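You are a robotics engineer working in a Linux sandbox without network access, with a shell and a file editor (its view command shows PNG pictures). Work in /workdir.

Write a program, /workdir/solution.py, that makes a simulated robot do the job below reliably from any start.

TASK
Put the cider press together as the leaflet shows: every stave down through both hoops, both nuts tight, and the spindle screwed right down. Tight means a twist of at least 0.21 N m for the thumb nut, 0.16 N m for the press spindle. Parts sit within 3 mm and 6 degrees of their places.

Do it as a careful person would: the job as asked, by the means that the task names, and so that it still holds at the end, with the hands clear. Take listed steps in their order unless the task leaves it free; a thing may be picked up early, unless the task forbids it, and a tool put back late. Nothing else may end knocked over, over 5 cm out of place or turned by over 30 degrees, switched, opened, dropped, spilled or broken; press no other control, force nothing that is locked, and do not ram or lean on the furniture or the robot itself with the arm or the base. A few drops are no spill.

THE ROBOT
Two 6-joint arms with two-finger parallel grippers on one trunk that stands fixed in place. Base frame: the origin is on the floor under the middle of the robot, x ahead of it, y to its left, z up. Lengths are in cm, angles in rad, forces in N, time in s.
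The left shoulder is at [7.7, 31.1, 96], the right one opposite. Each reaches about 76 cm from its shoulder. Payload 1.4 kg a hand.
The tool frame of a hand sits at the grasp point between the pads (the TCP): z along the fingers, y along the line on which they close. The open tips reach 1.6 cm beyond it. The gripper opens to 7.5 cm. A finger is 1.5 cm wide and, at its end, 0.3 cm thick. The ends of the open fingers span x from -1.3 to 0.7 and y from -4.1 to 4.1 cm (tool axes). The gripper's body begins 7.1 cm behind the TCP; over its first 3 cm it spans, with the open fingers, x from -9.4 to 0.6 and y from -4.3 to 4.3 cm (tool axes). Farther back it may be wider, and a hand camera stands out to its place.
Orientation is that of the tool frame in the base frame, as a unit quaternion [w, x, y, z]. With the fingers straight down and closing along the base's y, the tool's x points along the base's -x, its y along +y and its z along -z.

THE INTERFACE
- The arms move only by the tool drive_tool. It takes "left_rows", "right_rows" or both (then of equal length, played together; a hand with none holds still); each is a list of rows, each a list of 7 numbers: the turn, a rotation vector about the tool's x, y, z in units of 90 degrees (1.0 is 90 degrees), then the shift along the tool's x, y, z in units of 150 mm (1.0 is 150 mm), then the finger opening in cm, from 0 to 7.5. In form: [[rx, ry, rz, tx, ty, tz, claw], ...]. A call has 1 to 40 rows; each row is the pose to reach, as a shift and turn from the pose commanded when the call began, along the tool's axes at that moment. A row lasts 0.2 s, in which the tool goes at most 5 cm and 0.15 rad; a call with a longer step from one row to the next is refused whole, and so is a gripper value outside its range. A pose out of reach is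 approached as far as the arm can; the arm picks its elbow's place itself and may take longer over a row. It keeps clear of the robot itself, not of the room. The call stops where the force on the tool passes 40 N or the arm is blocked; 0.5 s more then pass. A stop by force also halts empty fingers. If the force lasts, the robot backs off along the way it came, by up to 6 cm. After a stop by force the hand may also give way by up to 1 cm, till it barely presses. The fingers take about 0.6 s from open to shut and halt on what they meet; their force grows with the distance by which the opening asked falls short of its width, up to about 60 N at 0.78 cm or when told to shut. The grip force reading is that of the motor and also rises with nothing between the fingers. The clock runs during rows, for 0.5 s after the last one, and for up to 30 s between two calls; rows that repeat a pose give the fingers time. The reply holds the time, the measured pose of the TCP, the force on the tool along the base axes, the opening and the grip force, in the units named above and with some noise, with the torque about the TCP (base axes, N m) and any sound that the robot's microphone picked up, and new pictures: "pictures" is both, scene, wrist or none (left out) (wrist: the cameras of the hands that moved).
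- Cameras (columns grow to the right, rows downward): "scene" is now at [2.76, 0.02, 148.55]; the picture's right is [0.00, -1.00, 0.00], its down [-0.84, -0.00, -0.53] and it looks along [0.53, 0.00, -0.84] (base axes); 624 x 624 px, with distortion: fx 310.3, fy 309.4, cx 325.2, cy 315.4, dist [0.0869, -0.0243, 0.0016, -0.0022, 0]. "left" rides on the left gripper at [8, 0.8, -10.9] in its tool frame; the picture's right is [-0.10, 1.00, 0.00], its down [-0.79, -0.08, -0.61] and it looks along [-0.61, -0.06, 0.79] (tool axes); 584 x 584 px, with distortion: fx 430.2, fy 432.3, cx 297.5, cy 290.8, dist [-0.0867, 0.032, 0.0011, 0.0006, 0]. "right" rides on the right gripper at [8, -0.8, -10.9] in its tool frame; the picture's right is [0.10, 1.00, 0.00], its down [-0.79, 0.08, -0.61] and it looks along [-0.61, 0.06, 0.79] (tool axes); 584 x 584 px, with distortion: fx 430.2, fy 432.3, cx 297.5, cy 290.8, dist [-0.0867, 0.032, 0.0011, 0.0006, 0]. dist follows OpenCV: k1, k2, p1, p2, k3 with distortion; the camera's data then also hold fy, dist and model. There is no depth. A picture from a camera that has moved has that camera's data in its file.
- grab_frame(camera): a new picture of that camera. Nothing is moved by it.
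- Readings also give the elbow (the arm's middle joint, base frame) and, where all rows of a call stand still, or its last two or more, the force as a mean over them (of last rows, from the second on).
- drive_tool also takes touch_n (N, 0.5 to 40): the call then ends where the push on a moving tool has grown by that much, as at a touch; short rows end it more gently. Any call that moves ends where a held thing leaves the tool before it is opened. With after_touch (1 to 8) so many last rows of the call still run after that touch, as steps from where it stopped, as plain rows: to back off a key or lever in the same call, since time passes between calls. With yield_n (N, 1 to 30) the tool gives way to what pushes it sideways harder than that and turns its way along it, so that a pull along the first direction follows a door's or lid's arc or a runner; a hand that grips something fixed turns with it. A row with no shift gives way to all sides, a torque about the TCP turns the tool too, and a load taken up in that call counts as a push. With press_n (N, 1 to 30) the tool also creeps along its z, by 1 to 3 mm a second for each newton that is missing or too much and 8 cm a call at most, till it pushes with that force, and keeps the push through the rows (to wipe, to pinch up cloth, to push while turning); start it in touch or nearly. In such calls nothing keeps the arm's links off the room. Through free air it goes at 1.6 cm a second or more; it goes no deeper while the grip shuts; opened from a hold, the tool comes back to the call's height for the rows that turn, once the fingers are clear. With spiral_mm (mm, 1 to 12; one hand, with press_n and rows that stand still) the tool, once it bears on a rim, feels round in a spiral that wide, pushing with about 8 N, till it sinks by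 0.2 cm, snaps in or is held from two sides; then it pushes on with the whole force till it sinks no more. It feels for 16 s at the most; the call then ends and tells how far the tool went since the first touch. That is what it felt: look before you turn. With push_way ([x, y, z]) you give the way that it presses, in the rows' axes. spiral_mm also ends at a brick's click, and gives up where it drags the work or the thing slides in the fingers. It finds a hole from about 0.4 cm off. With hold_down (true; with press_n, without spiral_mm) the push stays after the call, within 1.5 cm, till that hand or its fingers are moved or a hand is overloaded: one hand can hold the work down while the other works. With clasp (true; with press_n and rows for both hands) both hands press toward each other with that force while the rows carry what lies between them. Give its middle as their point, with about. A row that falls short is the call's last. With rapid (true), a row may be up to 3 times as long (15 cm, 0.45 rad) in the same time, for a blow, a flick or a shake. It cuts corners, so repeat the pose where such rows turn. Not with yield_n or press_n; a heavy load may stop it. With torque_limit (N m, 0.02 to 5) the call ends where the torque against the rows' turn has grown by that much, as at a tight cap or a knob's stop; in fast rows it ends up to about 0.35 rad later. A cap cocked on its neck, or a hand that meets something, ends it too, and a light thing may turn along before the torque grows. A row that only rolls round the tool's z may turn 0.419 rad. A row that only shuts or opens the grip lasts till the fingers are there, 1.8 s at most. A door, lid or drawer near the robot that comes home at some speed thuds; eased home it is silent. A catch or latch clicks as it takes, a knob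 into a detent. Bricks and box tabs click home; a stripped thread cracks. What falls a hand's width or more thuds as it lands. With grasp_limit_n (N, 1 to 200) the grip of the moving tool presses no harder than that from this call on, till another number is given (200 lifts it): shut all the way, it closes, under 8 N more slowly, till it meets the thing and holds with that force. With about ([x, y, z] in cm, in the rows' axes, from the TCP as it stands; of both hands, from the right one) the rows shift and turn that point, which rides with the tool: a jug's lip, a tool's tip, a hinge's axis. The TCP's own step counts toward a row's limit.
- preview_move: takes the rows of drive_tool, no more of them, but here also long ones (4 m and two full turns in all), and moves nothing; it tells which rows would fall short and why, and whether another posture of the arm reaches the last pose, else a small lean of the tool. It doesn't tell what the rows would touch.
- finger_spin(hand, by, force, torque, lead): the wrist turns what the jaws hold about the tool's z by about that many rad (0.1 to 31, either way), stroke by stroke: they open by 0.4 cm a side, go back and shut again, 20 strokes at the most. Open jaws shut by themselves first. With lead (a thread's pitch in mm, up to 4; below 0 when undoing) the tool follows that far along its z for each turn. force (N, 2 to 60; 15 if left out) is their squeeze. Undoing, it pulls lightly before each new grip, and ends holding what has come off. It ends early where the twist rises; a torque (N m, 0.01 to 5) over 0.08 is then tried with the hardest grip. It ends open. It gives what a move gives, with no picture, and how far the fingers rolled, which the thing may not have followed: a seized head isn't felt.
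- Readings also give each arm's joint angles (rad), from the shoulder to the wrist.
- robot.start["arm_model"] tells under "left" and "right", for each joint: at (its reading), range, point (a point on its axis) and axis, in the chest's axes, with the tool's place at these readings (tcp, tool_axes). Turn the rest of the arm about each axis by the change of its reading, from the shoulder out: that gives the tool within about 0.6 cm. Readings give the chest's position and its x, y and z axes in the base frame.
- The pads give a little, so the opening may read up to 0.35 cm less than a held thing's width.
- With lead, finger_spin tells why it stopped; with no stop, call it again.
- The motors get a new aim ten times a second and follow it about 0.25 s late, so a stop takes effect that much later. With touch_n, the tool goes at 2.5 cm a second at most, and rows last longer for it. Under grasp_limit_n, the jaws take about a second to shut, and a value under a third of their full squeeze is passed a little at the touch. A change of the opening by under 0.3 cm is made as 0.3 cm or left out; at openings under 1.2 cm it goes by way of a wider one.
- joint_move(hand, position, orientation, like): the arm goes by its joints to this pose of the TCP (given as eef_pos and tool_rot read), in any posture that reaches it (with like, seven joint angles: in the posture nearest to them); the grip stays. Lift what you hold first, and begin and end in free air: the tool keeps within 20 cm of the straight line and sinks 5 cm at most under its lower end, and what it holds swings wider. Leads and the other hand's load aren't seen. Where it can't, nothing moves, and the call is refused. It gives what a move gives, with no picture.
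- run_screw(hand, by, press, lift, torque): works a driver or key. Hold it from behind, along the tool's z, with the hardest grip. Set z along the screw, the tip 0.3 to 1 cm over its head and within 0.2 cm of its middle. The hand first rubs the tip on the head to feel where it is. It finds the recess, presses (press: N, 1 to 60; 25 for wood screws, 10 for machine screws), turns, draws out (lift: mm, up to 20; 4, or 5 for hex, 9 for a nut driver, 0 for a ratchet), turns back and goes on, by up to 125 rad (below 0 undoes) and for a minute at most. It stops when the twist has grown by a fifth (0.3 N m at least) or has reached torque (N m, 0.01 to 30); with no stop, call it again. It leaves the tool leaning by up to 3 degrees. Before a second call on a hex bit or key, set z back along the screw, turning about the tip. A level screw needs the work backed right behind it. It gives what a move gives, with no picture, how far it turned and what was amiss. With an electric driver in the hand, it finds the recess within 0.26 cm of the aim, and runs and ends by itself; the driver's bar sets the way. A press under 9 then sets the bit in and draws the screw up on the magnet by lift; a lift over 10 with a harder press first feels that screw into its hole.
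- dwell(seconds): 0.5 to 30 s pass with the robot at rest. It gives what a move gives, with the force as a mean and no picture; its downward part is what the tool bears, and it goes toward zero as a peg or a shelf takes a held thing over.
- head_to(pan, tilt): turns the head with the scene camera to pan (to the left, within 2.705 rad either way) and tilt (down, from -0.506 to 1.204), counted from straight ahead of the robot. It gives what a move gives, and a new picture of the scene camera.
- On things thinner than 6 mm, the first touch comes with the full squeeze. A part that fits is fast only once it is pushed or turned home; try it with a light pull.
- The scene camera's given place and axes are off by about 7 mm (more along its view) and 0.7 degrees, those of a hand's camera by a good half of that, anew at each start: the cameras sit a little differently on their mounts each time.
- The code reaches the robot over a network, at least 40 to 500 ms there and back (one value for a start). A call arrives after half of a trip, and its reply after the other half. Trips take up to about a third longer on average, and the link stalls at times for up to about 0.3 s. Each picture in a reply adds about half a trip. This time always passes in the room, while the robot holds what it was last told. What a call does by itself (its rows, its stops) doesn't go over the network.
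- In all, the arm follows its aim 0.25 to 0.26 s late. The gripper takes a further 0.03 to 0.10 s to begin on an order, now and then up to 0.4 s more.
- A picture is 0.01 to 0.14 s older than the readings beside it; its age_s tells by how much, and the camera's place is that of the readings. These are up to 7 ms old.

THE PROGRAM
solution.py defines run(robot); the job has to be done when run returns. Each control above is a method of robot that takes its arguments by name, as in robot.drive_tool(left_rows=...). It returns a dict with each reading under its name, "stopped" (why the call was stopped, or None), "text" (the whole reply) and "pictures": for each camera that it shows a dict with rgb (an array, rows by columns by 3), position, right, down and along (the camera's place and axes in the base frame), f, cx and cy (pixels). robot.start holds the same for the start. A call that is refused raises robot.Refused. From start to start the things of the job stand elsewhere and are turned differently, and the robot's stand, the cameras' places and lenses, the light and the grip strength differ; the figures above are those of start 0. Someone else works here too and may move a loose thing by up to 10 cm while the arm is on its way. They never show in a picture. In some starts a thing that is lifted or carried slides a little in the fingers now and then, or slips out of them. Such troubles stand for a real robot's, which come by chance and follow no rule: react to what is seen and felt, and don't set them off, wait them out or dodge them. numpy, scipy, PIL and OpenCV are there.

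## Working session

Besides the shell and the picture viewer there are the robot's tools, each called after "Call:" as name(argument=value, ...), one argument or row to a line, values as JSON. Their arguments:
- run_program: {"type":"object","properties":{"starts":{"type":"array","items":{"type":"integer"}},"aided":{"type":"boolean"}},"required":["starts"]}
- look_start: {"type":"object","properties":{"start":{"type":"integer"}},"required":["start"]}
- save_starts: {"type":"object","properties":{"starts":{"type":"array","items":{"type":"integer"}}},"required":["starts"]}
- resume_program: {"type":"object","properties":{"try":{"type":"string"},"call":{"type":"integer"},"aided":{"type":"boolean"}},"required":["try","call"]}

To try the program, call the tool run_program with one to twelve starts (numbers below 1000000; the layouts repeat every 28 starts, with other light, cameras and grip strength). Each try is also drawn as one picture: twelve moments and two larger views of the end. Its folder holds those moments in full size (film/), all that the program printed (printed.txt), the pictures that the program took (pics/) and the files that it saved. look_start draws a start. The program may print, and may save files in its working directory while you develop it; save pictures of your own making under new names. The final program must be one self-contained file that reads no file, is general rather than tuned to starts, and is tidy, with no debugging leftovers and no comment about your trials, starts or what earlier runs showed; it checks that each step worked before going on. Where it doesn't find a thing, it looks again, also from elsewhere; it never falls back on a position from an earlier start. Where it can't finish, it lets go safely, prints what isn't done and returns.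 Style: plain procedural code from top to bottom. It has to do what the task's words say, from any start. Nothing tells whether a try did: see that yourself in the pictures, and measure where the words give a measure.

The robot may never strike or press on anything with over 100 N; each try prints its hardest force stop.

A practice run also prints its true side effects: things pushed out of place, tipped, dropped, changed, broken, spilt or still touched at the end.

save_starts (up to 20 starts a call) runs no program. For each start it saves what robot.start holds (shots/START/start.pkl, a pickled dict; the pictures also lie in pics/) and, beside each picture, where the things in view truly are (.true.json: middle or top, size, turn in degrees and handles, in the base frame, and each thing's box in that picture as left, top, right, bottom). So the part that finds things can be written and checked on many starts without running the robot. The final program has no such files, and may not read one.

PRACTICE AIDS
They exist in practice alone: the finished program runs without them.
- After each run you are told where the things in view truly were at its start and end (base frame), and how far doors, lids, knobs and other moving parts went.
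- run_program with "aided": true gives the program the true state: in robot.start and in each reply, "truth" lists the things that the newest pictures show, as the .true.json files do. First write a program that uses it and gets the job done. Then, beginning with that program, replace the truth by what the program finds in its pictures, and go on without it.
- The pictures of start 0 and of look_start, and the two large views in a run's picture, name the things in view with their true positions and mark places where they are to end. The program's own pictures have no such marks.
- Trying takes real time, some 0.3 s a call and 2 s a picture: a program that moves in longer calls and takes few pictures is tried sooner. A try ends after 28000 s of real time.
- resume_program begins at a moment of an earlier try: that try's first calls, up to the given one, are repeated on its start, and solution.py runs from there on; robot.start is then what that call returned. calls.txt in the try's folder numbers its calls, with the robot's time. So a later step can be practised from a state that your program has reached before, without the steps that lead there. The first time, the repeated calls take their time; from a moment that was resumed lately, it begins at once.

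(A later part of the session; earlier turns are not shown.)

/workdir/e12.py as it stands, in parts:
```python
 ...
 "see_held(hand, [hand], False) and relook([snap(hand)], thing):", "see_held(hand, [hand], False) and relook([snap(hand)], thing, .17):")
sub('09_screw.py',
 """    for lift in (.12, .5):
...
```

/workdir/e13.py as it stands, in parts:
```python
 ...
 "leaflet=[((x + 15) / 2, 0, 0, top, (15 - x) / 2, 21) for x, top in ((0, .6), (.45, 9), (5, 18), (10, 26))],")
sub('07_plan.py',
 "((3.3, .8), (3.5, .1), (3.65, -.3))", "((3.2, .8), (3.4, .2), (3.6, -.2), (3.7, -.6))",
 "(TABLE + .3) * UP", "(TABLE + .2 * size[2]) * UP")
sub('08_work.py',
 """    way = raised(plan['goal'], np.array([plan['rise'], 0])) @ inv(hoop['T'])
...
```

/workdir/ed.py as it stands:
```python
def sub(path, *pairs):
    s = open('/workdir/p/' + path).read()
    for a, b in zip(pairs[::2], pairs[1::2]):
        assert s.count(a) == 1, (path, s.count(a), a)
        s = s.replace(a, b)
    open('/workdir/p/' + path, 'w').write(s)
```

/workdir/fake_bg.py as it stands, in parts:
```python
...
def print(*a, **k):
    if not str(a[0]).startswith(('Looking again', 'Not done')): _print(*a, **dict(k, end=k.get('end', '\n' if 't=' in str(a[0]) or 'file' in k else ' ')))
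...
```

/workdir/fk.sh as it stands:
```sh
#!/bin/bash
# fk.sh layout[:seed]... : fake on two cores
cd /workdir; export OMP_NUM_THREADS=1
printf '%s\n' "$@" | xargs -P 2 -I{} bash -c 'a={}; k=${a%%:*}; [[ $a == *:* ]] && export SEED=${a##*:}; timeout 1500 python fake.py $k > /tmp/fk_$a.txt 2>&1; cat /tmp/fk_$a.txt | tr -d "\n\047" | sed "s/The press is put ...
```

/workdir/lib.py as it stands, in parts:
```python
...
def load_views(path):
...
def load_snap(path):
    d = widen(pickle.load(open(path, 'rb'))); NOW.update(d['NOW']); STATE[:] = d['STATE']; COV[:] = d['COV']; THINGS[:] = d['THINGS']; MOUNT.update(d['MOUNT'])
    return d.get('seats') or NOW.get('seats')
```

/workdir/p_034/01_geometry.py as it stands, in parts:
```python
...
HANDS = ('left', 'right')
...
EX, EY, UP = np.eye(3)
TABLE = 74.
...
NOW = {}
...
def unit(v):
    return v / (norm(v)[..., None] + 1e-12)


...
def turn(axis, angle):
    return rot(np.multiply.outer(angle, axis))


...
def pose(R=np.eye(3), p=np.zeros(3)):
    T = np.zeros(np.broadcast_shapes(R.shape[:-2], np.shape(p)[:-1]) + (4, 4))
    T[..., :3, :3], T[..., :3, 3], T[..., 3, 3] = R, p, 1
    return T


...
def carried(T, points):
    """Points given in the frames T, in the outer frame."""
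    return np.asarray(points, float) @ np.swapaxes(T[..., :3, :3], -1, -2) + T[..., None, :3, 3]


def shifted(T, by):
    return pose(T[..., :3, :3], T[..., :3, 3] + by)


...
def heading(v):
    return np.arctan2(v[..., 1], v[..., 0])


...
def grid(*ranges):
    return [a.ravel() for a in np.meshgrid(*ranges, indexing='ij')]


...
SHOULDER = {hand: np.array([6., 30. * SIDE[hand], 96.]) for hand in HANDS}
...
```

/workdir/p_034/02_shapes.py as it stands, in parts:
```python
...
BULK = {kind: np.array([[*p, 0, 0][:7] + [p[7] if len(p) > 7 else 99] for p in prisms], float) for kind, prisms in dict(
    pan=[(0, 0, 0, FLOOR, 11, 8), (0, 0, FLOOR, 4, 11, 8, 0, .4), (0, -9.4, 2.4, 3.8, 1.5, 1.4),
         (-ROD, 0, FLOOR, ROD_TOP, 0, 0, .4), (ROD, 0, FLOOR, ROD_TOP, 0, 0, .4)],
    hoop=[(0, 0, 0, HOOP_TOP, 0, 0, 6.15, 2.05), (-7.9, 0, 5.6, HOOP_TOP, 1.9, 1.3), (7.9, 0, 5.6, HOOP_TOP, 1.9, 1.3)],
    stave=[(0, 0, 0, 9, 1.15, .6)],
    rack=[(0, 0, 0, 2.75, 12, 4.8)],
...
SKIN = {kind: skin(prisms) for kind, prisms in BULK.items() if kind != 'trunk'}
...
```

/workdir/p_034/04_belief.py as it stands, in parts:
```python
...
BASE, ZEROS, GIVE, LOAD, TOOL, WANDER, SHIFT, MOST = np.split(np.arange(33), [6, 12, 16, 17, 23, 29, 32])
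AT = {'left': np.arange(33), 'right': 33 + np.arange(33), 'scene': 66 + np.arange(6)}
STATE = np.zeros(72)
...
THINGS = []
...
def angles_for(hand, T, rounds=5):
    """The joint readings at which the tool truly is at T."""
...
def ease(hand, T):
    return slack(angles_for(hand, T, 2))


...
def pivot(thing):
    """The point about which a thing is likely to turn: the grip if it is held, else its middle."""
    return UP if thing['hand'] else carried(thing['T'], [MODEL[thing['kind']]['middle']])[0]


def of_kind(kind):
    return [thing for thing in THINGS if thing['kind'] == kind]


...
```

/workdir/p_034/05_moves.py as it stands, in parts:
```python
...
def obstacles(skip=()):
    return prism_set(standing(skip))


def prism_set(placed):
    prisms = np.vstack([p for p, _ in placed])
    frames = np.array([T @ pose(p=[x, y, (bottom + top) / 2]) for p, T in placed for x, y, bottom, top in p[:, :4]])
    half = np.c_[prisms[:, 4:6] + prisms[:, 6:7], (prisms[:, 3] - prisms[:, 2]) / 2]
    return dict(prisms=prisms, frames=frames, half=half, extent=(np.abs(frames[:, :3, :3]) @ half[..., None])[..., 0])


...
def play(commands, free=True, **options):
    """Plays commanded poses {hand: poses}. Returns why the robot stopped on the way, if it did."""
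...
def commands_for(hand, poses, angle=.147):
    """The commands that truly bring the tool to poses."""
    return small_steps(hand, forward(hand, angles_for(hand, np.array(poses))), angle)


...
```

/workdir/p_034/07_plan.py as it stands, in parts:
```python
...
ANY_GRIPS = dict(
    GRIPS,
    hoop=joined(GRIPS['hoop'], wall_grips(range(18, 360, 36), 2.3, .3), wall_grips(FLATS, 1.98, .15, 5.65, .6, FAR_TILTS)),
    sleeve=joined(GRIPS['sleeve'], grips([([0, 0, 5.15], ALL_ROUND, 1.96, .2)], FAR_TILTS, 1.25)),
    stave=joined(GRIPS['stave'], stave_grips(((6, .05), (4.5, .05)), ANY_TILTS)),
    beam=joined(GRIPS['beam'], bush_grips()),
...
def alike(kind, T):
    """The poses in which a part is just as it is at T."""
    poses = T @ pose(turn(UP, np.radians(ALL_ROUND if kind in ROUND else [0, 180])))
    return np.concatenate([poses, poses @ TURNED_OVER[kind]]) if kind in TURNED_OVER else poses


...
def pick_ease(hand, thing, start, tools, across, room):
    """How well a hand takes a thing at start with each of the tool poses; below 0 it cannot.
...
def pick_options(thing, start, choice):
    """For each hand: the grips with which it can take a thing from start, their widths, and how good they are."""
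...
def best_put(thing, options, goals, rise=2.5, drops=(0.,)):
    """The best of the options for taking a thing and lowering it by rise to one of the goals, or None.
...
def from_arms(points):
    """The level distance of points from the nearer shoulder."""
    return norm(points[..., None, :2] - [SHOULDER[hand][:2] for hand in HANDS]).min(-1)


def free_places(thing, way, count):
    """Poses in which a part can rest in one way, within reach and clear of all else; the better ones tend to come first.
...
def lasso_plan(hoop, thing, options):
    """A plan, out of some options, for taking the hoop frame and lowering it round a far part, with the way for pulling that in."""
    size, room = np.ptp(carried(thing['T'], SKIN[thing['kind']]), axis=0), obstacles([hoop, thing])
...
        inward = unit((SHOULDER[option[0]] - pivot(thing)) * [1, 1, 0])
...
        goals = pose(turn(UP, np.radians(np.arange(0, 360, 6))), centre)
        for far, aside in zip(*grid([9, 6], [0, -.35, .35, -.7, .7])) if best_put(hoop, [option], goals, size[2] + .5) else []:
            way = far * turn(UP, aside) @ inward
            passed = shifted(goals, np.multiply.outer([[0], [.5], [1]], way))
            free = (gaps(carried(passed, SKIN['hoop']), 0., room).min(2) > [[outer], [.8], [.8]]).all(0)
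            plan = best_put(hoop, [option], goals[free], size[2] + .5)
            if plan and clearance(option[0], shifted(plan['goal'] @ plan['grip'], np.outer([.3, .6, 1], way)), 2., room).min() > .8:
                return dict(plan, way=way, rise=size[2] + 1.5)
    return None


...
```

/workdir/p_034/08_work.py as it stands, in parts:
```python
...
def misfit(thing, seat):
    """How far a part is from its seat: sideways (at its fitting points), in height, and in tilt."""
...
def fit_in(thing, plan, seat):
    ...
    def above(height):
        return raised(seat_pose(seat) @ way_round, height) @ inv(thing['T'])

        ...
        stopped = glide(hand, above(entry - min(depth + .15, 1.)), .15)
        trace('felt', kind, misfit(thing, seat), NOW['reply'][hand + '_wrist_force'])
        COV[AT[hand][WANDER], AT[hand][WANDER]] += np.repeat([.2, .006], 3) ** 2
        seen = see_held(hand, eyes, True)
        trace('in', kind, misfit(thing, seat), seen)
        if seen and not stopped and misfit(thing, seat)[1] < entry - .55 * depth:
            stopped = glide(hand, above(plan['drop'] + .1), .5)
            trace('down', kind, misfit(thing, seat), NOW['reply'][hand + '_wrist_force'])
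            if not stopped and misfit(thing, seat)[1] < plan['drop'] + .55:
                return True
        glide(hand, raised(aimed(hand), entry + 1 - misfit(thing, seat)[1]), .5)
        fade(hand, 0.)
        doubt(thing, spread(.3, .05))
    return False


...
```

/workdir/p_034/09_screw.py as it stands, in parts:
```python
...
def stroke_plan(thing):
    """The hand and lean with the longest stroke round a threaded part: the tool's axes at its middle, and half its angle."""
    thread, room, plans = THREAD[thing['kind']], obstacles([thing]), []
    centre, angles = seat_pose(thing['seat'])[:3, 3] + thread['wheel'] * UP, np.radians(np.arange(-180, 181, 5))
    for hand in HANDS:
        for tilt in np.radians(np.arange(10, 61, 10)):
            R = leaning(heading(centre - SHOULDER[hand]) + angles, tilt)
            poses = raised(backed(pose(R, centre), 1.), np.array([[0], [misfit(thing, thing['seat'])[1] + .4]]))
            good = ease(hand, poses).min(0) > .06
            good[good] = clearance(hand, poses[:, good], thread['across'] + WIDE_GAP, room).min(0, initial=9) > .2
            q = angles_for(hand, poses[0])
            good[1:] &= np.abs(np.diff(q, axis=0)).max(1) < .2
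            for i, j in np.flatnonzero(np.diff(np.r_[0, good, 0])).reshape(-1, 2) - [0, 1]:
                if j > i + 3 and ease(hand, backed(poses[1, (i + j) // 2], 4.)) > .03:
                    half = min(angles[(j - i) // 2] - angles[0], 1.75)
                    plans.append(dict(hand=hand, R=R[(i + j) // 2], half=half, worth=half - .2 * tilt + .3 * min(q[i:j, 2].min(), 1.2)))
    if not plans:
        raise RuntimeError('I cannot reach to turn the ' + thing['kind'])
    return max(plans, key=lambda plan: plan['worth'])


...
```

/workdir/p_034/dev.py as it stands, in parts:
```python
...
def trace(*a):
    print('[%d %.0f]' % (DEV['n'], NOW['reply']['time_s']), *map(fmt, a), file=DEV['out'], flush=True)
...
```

```bash
cd /workdir && cat > t52.py <<'EOF'
exec(open('/workdir/lib.py').read())
load_snap('/workdir/runs/034_start144/snap_survey.pkl'); hT = of_kind('hoop')[0]['T'].copy()
load_views('/workdir/runs/034_start144/views3.pkl')
for t in THINGS:
    t['lost'] = False
    if t['kind']!='stave': print(t['kind'], t['T'][:3,3], np.degrees(heading(t['T'][:3,0])).round())
for h in HANDS: print(h, STATE[AT[h]][ZEROS], STATE[AT[h]][SHIFT])
hoop = of_kind('hoop')[0]; thing = max(of_kind('sleeve'), key=lambda t: from_arms(pivot(t)))
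opts = pick_options(hoop, hoop['T'], ANY_GRIPS); print([(o[0], len(o[1])) for o in opts])
p = lasso_plan(hoop, thing, opts); print(p and (p['hand'], p['worth']))
p = lasso_plan(hoop, thing, [(hand, *ANY_GRIPS['hoop'][:2], -ANY_GRIPS['hoop'][2]) for hand in HANDS]); print(p and (p['hand'], p['worth'], p['way'], p['goal'][:3,3]))
if p:
    g = p['grip']; print('grip', g[:3,3], np.degrees(np.arccos(-g[2,2])), p['across'], angles_for(p['hand'], p['goal'] @ g))
    t0=time.time(); pl = free_places(hoop, 0*EX, 250); print(len(pl))
    print(sum(bool(best_put(hoop, opts, alike('hoop', T))) for T in pl[:60]), sum(bool(lasso_plan(hoop, thing, pick_options(hoop, T, ANY_GRIPS))) for T in pl[:60]), time.time()-t0)
EOF
OMP_NUM_THREADS=1 python t52.py
```

```text
leaflet [83.23 -3.99 74.18] 0.0
pan [50.93 -0.53 73.84] -98.0
rack [49.53 26.05 73.97] -87.0
hoop [65.08 -24.96 73.97] 78.0
beam [71.91 40.67 74.01] 110.0
plunger [54.97 -50.39 74.00] -23.0
block [74.69 23.33 74.01] -174.0
spindle [76.00 15.56 76.30] -122.0
sleeve [42.32 -26.48 74.00] -0.0
sleeve [79.34 -12.88 74.00] -0.0
nut [50.26 -24.10 74.00] -0.0
nut [55.36 -42.14 74.01] -0.0
left [0.01 0.01 0.02 -0.12 -0.02 -0.12] [-2.41 0.52 1.44]
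right [0.00 -0.01 0.00 -0.07 0.00 0.01] [-0.90 0.24 0.50]
[('right', 80)]
None
('right', np.float64(0.39311201160767995), array([-8.76, -2.05, 0.00]), array([77.01, -13.43, 75.12]))
grip [-3.53 -3.70 5.73] 67.5 1.98 [0.23 1.37 0.73 -0.07 -0.27 -0.12]
250
48 0 17.486244678497314
```

```bash
cd /workdir && cat > t53.py <<'EOF'
exec(open('/workdir/t52.py').read().split("opts = pick")[0].replace("print(", "(lambda *a: 0)("))
G, A, C = ANY_GRIPS['hoop']
def desc(g): return '(%.0f t%.0f z%.1f h%.0f)' % (np.degrees(heading(g[:3,3] + g[:3,2])), np.degrees(np.arccos(-g[2,2])), (g[:3,3]+g[:3,2])[2], np.degrees(heading(g[:3,2])))
opts = pick_options(hoop, hoop['T'], ANY_GRIPS)
import collections
def summary(gs):
    d = collections.defaultdict(list)
    for g in gs: d[(round(np.degrees(heading(g[:3,3] + g[:3,2]))), round(np.degrees(heading(-g[:3,0] if g[2,2] < -.7 else g[:3,2]))))].append(round(np.degrees(np.arccos(-g[2,2]))))
    for k in sorted(d): print('  ', k, min(d[k]), max(d[k]), len(d[k]))
print('pick'); summary(opts[0][1])
tilt = np.degrees(np.arccos(-G[:,2,2])); ok = []
for i in np.flatnonzero((tilt > 40) & (tilt < 76) & (G[:,2,0] < 0)):
    if lasso_plan(hoop, thing, [('right', G[i:i+1], A[i:i+1], -C[i:i+1])]): ok.append(G[i])
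print('lasso'); summary(ok)
o2 = [('right', G[t], A[t], 0) for t in [slice(None)]]
room = prism_set([(BULK['hoop'], hoop['T'])] + NOW['walls'])
w = pick_ease('right', hoop, hoop['T'], hoop['T'] @ G, A, room); print('pick if alone'); summary(G[w > 0])
EOF
OMP_NUM_THREADS=1 timeout 500 python t53.py
```

```text
pick
   (-144, -54) 38 52 5
   (-137, -54) 48 64 9
   (-126, -36) 48 52 3
   (18, -72) 45 52 4
   (29, -54) 48 64 9
   (36, -54) 30 52 6
   (54, -36) 30 52 6
   (65, -18) 48 64 9
   (72, -18) 30 52 6
   (90, 0) 48 52 3
   (126, -144) 38 38 1
   (144, -126) 30 52 6
   (151, -126) 48 64 9
   (162, -108) 45 52 4
lasso
   (-162, -72) 62 68 3
   (-162, 108) 62 68 3
   (-151, 126) 66 70 3
   (-144, -54) 65 68 2
   (-144, 126) 62 68 3
   (-137, -54) 66 70 3
   (-126, -36) 68 68 1
   (-126, 144) 62 68 3
   (-115, 162) 66 70 3
   (-108, 162) 62 68 3
   (-90, 180) 68 68 1
   (-54, 36) 65 68 2
   (-36, 54) 65 68 2
   (-29, 54) 66 70 3
   (-18, -108) 65 68 2
   (-18, 72) 62 68 3
   (18, -72) 62 68 3
   (18, 108) 62 68 3
   (29, -54) 66 70 3
   (36, -54) 62 68 3
   (36, 126) 65 68 2
   (43, 126) 66 70 3
   (54, -36) 62 68 3
   (54, 144) 68 68 1
   (65, -18) 66 70 3
   (72, -18) 62 68 3
   (90, 0) 68 68 1
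   (126, -144) 65 68 2
   (144, -126) 65 68 2
   (151, -126) 66 70 3
   (162, -108) 62 68 3
   (162, 72) 65 68 2
pick if alone
   (-144, -54) 38 52 5
   (-137, -54) 48 64 9
   (-126, -36) 48 52 3
   (18, -72) 45 52 4
   (29, -54) 48 64 9
   (36, -54) 30 52 6
   (54, -36) 30 52 6
   (65, -18) 48 64 9
   (72, -18) 30 52 6
   (90, 0) 48 52 3
   (126, -144) 38 52 5
   (144, -126) 30 52 6
   (151, -126) 48 64 9
   (162, -108) 45 52 4
```

```bash
cd /workdir && cat > e15.py <<'EOF'
from ed import sub
sub('07_plan.py',
 '''    """A plan, out of some options, for taking the hoop frame and lowering it round a far part, with the way for pulling that in."""
    size, room = np.ptp(carried(thing['T'], SKIN[thing['kind']]), axis=0), obstacles([hoop, thing])
    for inner, outer, option in [(*margins, option) for margins in ((3.2, .8), (3.4, .2), (3.6, -.2), (3.7, -.6)) for option in options]:
        inward = unit((SHOULDER[option[0]] - pivot(thing)) * [1, 1, 0])
        centre = pivot(thing) * [1, 1, 0] + inward * (inner - size[:2].max() / 2) + (TABLE + .2 * size[2]) * UP
        goals = pose(turn(UP, np.radians(np.arange(0, 360, 6))), centre)
        for far, aside in zip(*grid([9, 6], [0, -.35, .35, -.7, .7])) if best_put(hoop, [option], goals, size[2] + .5) else []:
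''',
 '''    """A plan, out of some options, for taking the hoop frame and lowering it round a far part, with the way for pulling that in.

    Where there is little room or reach, the hoops pass closer by the part and lean back a little.
    """
    size, room = np.ptp(carried(thing['T'], SKIN[thing['kind']]), axis=0), obstacles([hoop, thing])
    high, rise, manners = .2 * size[2], .8 * size[2], ((3.2, .8, 0), (3.3, .3, .04), (3.4, .1, .09), (3.6, -.2, .09), (3.7, -.6, .12))
    for inner, outer, lean, option in [(*manner, option) for manner in manners for option in options]:
        inward = unit((SHOULDER[option[0]] - pivot(thing)) * [1, 1, 0])
        centre = pivot(thing) * [1, 1, 0] + inward * (inner - size[:2].max() / 2) + (TABLE + high) * UP
        goals = pose(turn(np.cross(UP, inward), lean * high) @ turn(UP, np.radians(np.arange(0, 360, 6))), centre)
        for far, aside in zip(*grid([9, 6], [0, -.35, .35, -.7, .7])) if best_put(hoop, [option], goals, rise) else []:
''',
 "goals[free], size[2] + .5)", "goals[free], rise)",
 "rise=size[2] + 1.5)", "rise=rise + 1.5)")
sub('08_work.py',
 """            if not stopped and misfit(thing, seat)[1] < plan['drop'] + .55:
                return True
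""",
 """            if not stopped and kind == 'beam':
                # The beam may catch on the rods at this height, so it is eased on with small circles.
                circles = np.r_[.2 * turn(UP, np.arange(16) * np.pi / 4)[:, :, 0], np.zeros((2, 3))]
                stopped = play({hand: commands_for(hand, shifted(above(plan['drop'] - .35), circles))}, free=False)
                trace('eased', misfit(thing, seat), NOW['reply'][hand + '_wrist_force'])
            if not stopped and misfit(thing, seat)[1] < plan['drop'] + .55:
                return True
""")
EOF
python e15.py && ./mk.sh && cat > t54.py <<'EOF'
exec(open('/workdir/t52.py').read().split("opts = pick")[0].replace("print(", "(lambda *a: 0)("))
opts = pick_options(hoop, hoop['T'], ANY_GRIPS)
for x in (79.34, 79.7, 80.1, 80.5):
    thing['T'][0,3] = x; of_kind('leaflet')[0]['T'][0,3] = x + 3.8
    p = lasso_plan(hoop, thing, opts); print(x, p and (p['worth'], p['goal'][:3,3], np.degrees(np.arccos(p['goal'][2,2])), angles_for('right', p['goal'] @ p['grip'])))
EOF
OMP_NUM_THREADS=1 python t54.py; awk -F'[][ ]' '$2>=770 && $2<=826' runs/034_start186/out.txt | grep -v " spot\|truth-b" | cut -c1-130 | head -50
```

```text
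79.34 (np.float64(0.42509129150310276), array([77.10, -13.40, 75.12]), np.float64(2.566930551603497), array([0.24, 1.41, 0.62, 0.02, -0.26, -0.13]))
79.7 (np.float64(0.31224056406400974), array([77.46, -13.40, 75.12]), np.float64(2.566930551603497), array([0.24, 1.44, 0.55, 0.05, -0.26, -0.14]))
80.1 (np.float64(0.5669957184318981), array([77.76, -13.42, 75.12]), np.float64(5.775593741107706), array([0.24, 1.40, 0.69, -0.10, -0.26, -0.14]))
80.5 (np.float64(0.46513260469914103), array([78.16, -13.42, 75.12]), np.float64(5.775593741107706), array([0.24, 1.43, 0.62, -0.06, -0.26, -0.14]))
[770 1559]   see202 r nut:72/0.66 hoo:92/0.43 sta:66/0.47 sta:69/0.45 sta:83/0.50 sta:97/0.48 sta:9/0.36 bea:159/0.54 plu:51/0.22 
[770 1559] gauge nut -0.06
[771 1561] twist nut 0.28 2.90
[772 1563] twist nut 0.26 2.90
[773 1565] twist nut 0.32 2.90
[774 1566] twist nut 0.34 2.90
[775 1568] twist nut 0.39 2.90
[777 1570]   see203 r nut:71/0.68 hoo:94/0.39 sta:65/0.51 sta:69/0.47 sta:86/0.49 sta:100/0.48 sta:8/0.32 bea:156/0.49 plu:46/0.20
[777 1570] gauge nut -0.06
[778 1573] twist nut 0.27 2.83
[779 1575] twist nut 0.67 2.83
[780 1576] twist nut 0.56 2.90
[782 1578]   see204 r nut:72/0.67 hoo:98/0.44 sta:63/0.52 sta:70/0.48 sta:86/0.51 sta:102/0.48 sta:5/0.33 bea:153/0.52 plu:32/0.22
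[782 1578] gauge nut -0.06
[784 1582] SNAPSHOT tight call 784 real 2883 cpu 172
[786 1589]   see205 l lea:207/0.49 pan:270/0.55 sta:35/0.45 sta:5/0.52 sta:11/0.70 hoo:224/0.53 bea:65/0.65 blo:112/0.64 sle:34/0.
[789 1597]   see206 r lea:126/0.19 pan:63/0.56 sta:88/0.51 sta:52/0.42 sta:87/0.50 sta:51/0.59 hoo:118/0.40 bea:15/0.50 blo:109/0.
[789 1597]   see207 r blo:108/0.60 |u|=0.7
[789 1597] moved block
[789 1597]   see208 r lea:131/0.33 pan:63/0.48 sta:87/0.53 sta:50/0.42 sta:88/0.52 sta:48/0.63 hoo:119/0.43 bea:15/0.53 blo:107/0.
[789 1597]   VIEWS 1 spindle (left right) ()
[789 1597]   see209 r spi:34/0.91 lea:132/0.37 pan:63/0.48 sta:87/0.54 sta:50/0.42 sta:88/0.53 sta:49/0.64 hoo:117/0.43 bea:15/0.5
[792 1615]   see210 l lea:203/0.52 pan:214/0.55 sta:20/0.32 sta:19/0.64 hoo:184/0.61 bea:53/0.57 blo:119/0.60 sle:27/0.76 nut:29/0
[794 1618]   see211 l lea:196/0.31 pan:261/0.48 rac:21/0.69 sta:42/0.44 sta:16/0.31 sta:80/0.50 sta:27/0.37 sta:18/0.37 hoo:243/0.
[794 1618]   VIEWS 2 spindle (left left) ()
[794 1618]   see212 l spi:56/0.65 lea:196/0.33 pan:260/0.48 rac:21/0.69 sta:42/0.44 sta:16/0.31 sta:80/0.50 sta:27/0.38 sta:18/0.3
[794 1618] RELAY spindle left 0.03 [78.09 4.69 76.38] [64.20 43.49 76.29]
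[796 1631]   see213 l spi:83/0.45 blo:54/0.62 |u|=2.6
[798 1633]   see214 l spi:88/0.40 blo:44/0.66 |u|=1.6
[799 1636] at grip spindle [0.20 0.03 0.49 -0.00 -0.01 -0.01] (-4.50 0.50 1.10)
[800 1638] width 4.62 4.64 6.19 49.70
[803 1643]   see215 l spi:107/0.35 lea:22/0.36 |u|=1.6
[803 1643]   see216 l spi:105/0.40 lea:22/0.39 |u|=1.0
[803 1643]   see217 l spi:103/0.49 lea:22/0.39 |u|=0.7
[803 1643]   see218 l spi:103/0.49 lea:22/0.41 |u|=0.4
[807 1650]   see219 l spi:86/0.44 |u|=1.4
[807 1650] PLAN spindle left 0.14 1.56 1.40 90.11
[809 1656]   see220 l spi:111/0.07 |u|=0.0
[809 1656]   see221 l spi:129/0.24 |u|=0.0
[809 1656]   see222 l spi:111/0.07 |u|=0.0
[811 1662]   see223 l lea:53/0.18 pan:164/0.45 rac:141/0.72 sta:20/0.34 sta:1/0.46 sta:7/0.67 hoo:99/0.42 bea:1/0.88 blo:5/0.45 sl
[813 1666]   see224 l lea:0/0.00 |u|=0.0
[813 1666]   VIEWS 3 spindle (left left) ()
[813 1666]   see225 l spi:100/0.63 |u|=0.4
[813 1666] PLAN spindle left -0.59 4.64 1.40 60.31
[815 1675]   see226 l spi:107/0.00 |u|=0.0
[815 1675]   see227 l spi:108/0.01 |u|=0.0
[815 1675]   see228 l spi:107/0.00 |u|=0.0
[817 1678]   see229 l lea:0/0.00 rac:18/0.69 |u|=1.3
[819 1682]   see230 l lea:55/0.23 pan:164/0.46 rac:142/0.70 sta:22/0.43 sta:2/0.43 sta:10/0.55 hoo:103/0.41 bea:1/0.84 blo:2/0.60 
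```

```bash
cd /workdir && awk -F'[][ ]' '$2>=495 && $2<=523' runs/034_start188/out.txt | grep -v " spot\|truth-b" | cut -c1-220 | grep -v "see" ; sed -n '516,523p' runs/034_start188/calls.txt | cut -c1-330; echo; awk -F'[][ ]' '$2>=742 && $2<=752' runs/034_start190/out.txt | grep -v " spot\|truth-b" | cut -c1-220 | cut -c1-200; echo;  awk -F'[][ ]' '$2>=720 && $2<=730' runs/034_start195/out.txt | grep -v " spot\|truth-b" | cut -c1-200
```

```text
[495 957] near nut (0.09 1.78 0.00)
[496 960] felt nut (0.06 0.65 0.00) (-0.40 -1.40 2.10)
[498 960] in nut (0.04 0.69 0.01) True
[499 962] down nut (0.06 0.75 0.01) (-2.20 -3.30 -2.80)
[503 965] SEATED nut True (0.02 0.72 0.01)
[503 965] SNAPSHOT nut call 503 real 1696 cpu 211
[503 965] STROKES nut right 150.00
[513 984] gauge nut 0.74
[514 990] turn nut 0.04 2.94 (4.20 1.50 0.80)
[516 999] turn nut 0.05 2.86 (1.70 -6.30 -0.10)
[518 1008] turn nut 0.06 2.86 (1.00 -5.20 -2.30)
[520 1012] gauge nut 0.65
[521 1012] newkey right hand out of reach, approached as far as the arm can row 2 (row 2: joint 4 at its end (1 is at the shoulder); short by 1.3 cm and 0.0
[521 1016] STOP (right) stopped in row 3 (right hand): the held thing left the tool; the commanded pose is now the measured one ((-1.90 -1.00 -0.70))
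[521 1016] turn nut -0.02 1.19 (-1.90 -1.00 -0.70)
[523 1021] STROKES nut right 140.00
516 999.3 s drive_tool
517 1002.5 s drive_tool
518 1008.3 s drive_tool
519 1011.5 s drive_tool
520 1011.6 s grab_frame
521 1016.3 s drive_tool
522 1018.7 s drive_tool
523 1020.9 s drive_tool

[742 1547] twist nut 0.27 2.88
[743 1549] twist nut 0.25 2.81
[744 1551] twist nut 0.31 2.81
[745 1552] twist nut 0.62 2.87
[746 1554] twist nut 0.32 2.88
[747 1556] twist nut 0.38 2.81
[748 1558] twist nut 0.63 2.87
[749 1558] newkey left hand out of reach, approached as far as the arm can row 1 (row 1: the arm can't take that pose from this posture; short by 0.0 cm an
[749 1559] STOP (left) left hand out of reach, approached as far as the arm can ((0.00 -0.60 -1.10))
[750 1559]   see218 l nut:149/0.51 pan:90/0.65 hoo:755/0.59 sta:111/0.50 sta:10/0.11 sta:102/0.50 sta:4/0.31 sta:16/0.32 sta:37/0.37 sta:60/0.57 sta:2/0.00 sta:54/0.35 bea:304/0.61 plu:96/0.45 sle:22/
[750 1559] gauge nut -0.07
[752 1566] SNAPSHOT tight call 752 real 2902 cpu 193
[752 1566] PLAN spindle left 0.49 4.64 1.40 37.52

[720 1425] twist nut 0.27 2.81
[721 1426] twist nut 0.35 2.81
[722 1428] twist nut 0.30 2.81
[723 1429] twist nut 0.37 2.81
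[724 1431] twist nut 0.37 2.81
[725 1432] twist nut 0.49 2.81
[726 1434] twist nut 0.65 2.81
[727 1434] newkey left hand out of reach, approached as far as the arm can row 1 (row 1: the arm can't take that pose from this posture; short by 0.0 cm an
[727 1436] STOP (left) left hand out of reach, approached as far as the arm can ((0.40 1.20 0.30))
[728 1436]   see247 l nut:140/0.63 pan:440/0.59 hoo:467/0.60 sta:91/0.53 sta:26/0.36 sta:28/0.39 sta:46/0.46 sta:13/0.40 sta:1/0.23 sta:28/0.57 sta:61/0.43 bea:172/0.52 plu:4/0.25 sle:24/0.70 |u|=2.2
[728 1436] gauge nut 0.02
[730 1442] SNAPSHOT tight call 730 real 2759 cpu 227
[730 1442] PLAN spindle left 0.10 1.56 1.40 90.20
```

```bash
cd /workdir && cat > e16.py <<'EOF'
from ed import sub
sub('09_screw.py',
 """        for tilt in np.radians(np.arange(10, 61, 10)):
""",
 """        for tilt, margin in zip(*grid(np.radians(np.arange(10, 61, 10)), [.14, .06])):
""",
 "good = ease(hand, poses).min(0) > .06", "good = ease(hand, poses).min(0) > margin",
 """                    plans.append(dict(hand=hand, R=R[(i + j) // 2], half=half, worth=half - .2 * tilt + .3 * min(q[i:j, 2].min(), 1.2)))
""",
 """                    worth = half - .2 * tilt + .3 * min(q[i:j, 2].min(), 1.2) + 4 * margin
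                    plans.append(dict(hand=hand, R=R[(i + j) // 2], half=half, worth=worth))
""")
EOF
python e16.py && ./mk.sh && timeout 550 ./fk.sh 4:3 14:2 20:1 26:1; rm -rf p_035; cp -r p p_035
```

```text
4 3 OK    t=1142 calls=423 pics=240 cpu=125 awk 6.5 drags 2 relays [plunger, sleeve, beam, spindle] minworth 0.34 drops [1.8, 1.8, 1.2, 1.8] strokes [150, 140, 150, 120] 
14 2 OK    t=1323 calls=496 pics=262 cpu=128 awk 16.7 drags 6 lasso 1 relays [plunger, spindle, beam] minworth 0.14 drops [1.8, 1.2, 0.6, 1.2, 1.2, 0.6] strokes [80, 170, 80, 130] 
20 1 OK    t=1050 calls=371 pics=223 cpu=56 awk 0.0 drags 1 relays [hoop] minworth 0.38 drops [1.2] strokes [150, 180, 150, 140] 
26 1 OK    t=1095 calls=384 pics=228 cpu=97 awk 6.5 drags 1 relays [sleeve, beam] minworth 0.49 drops [] strokes [130, 200, 130, 150] 
```

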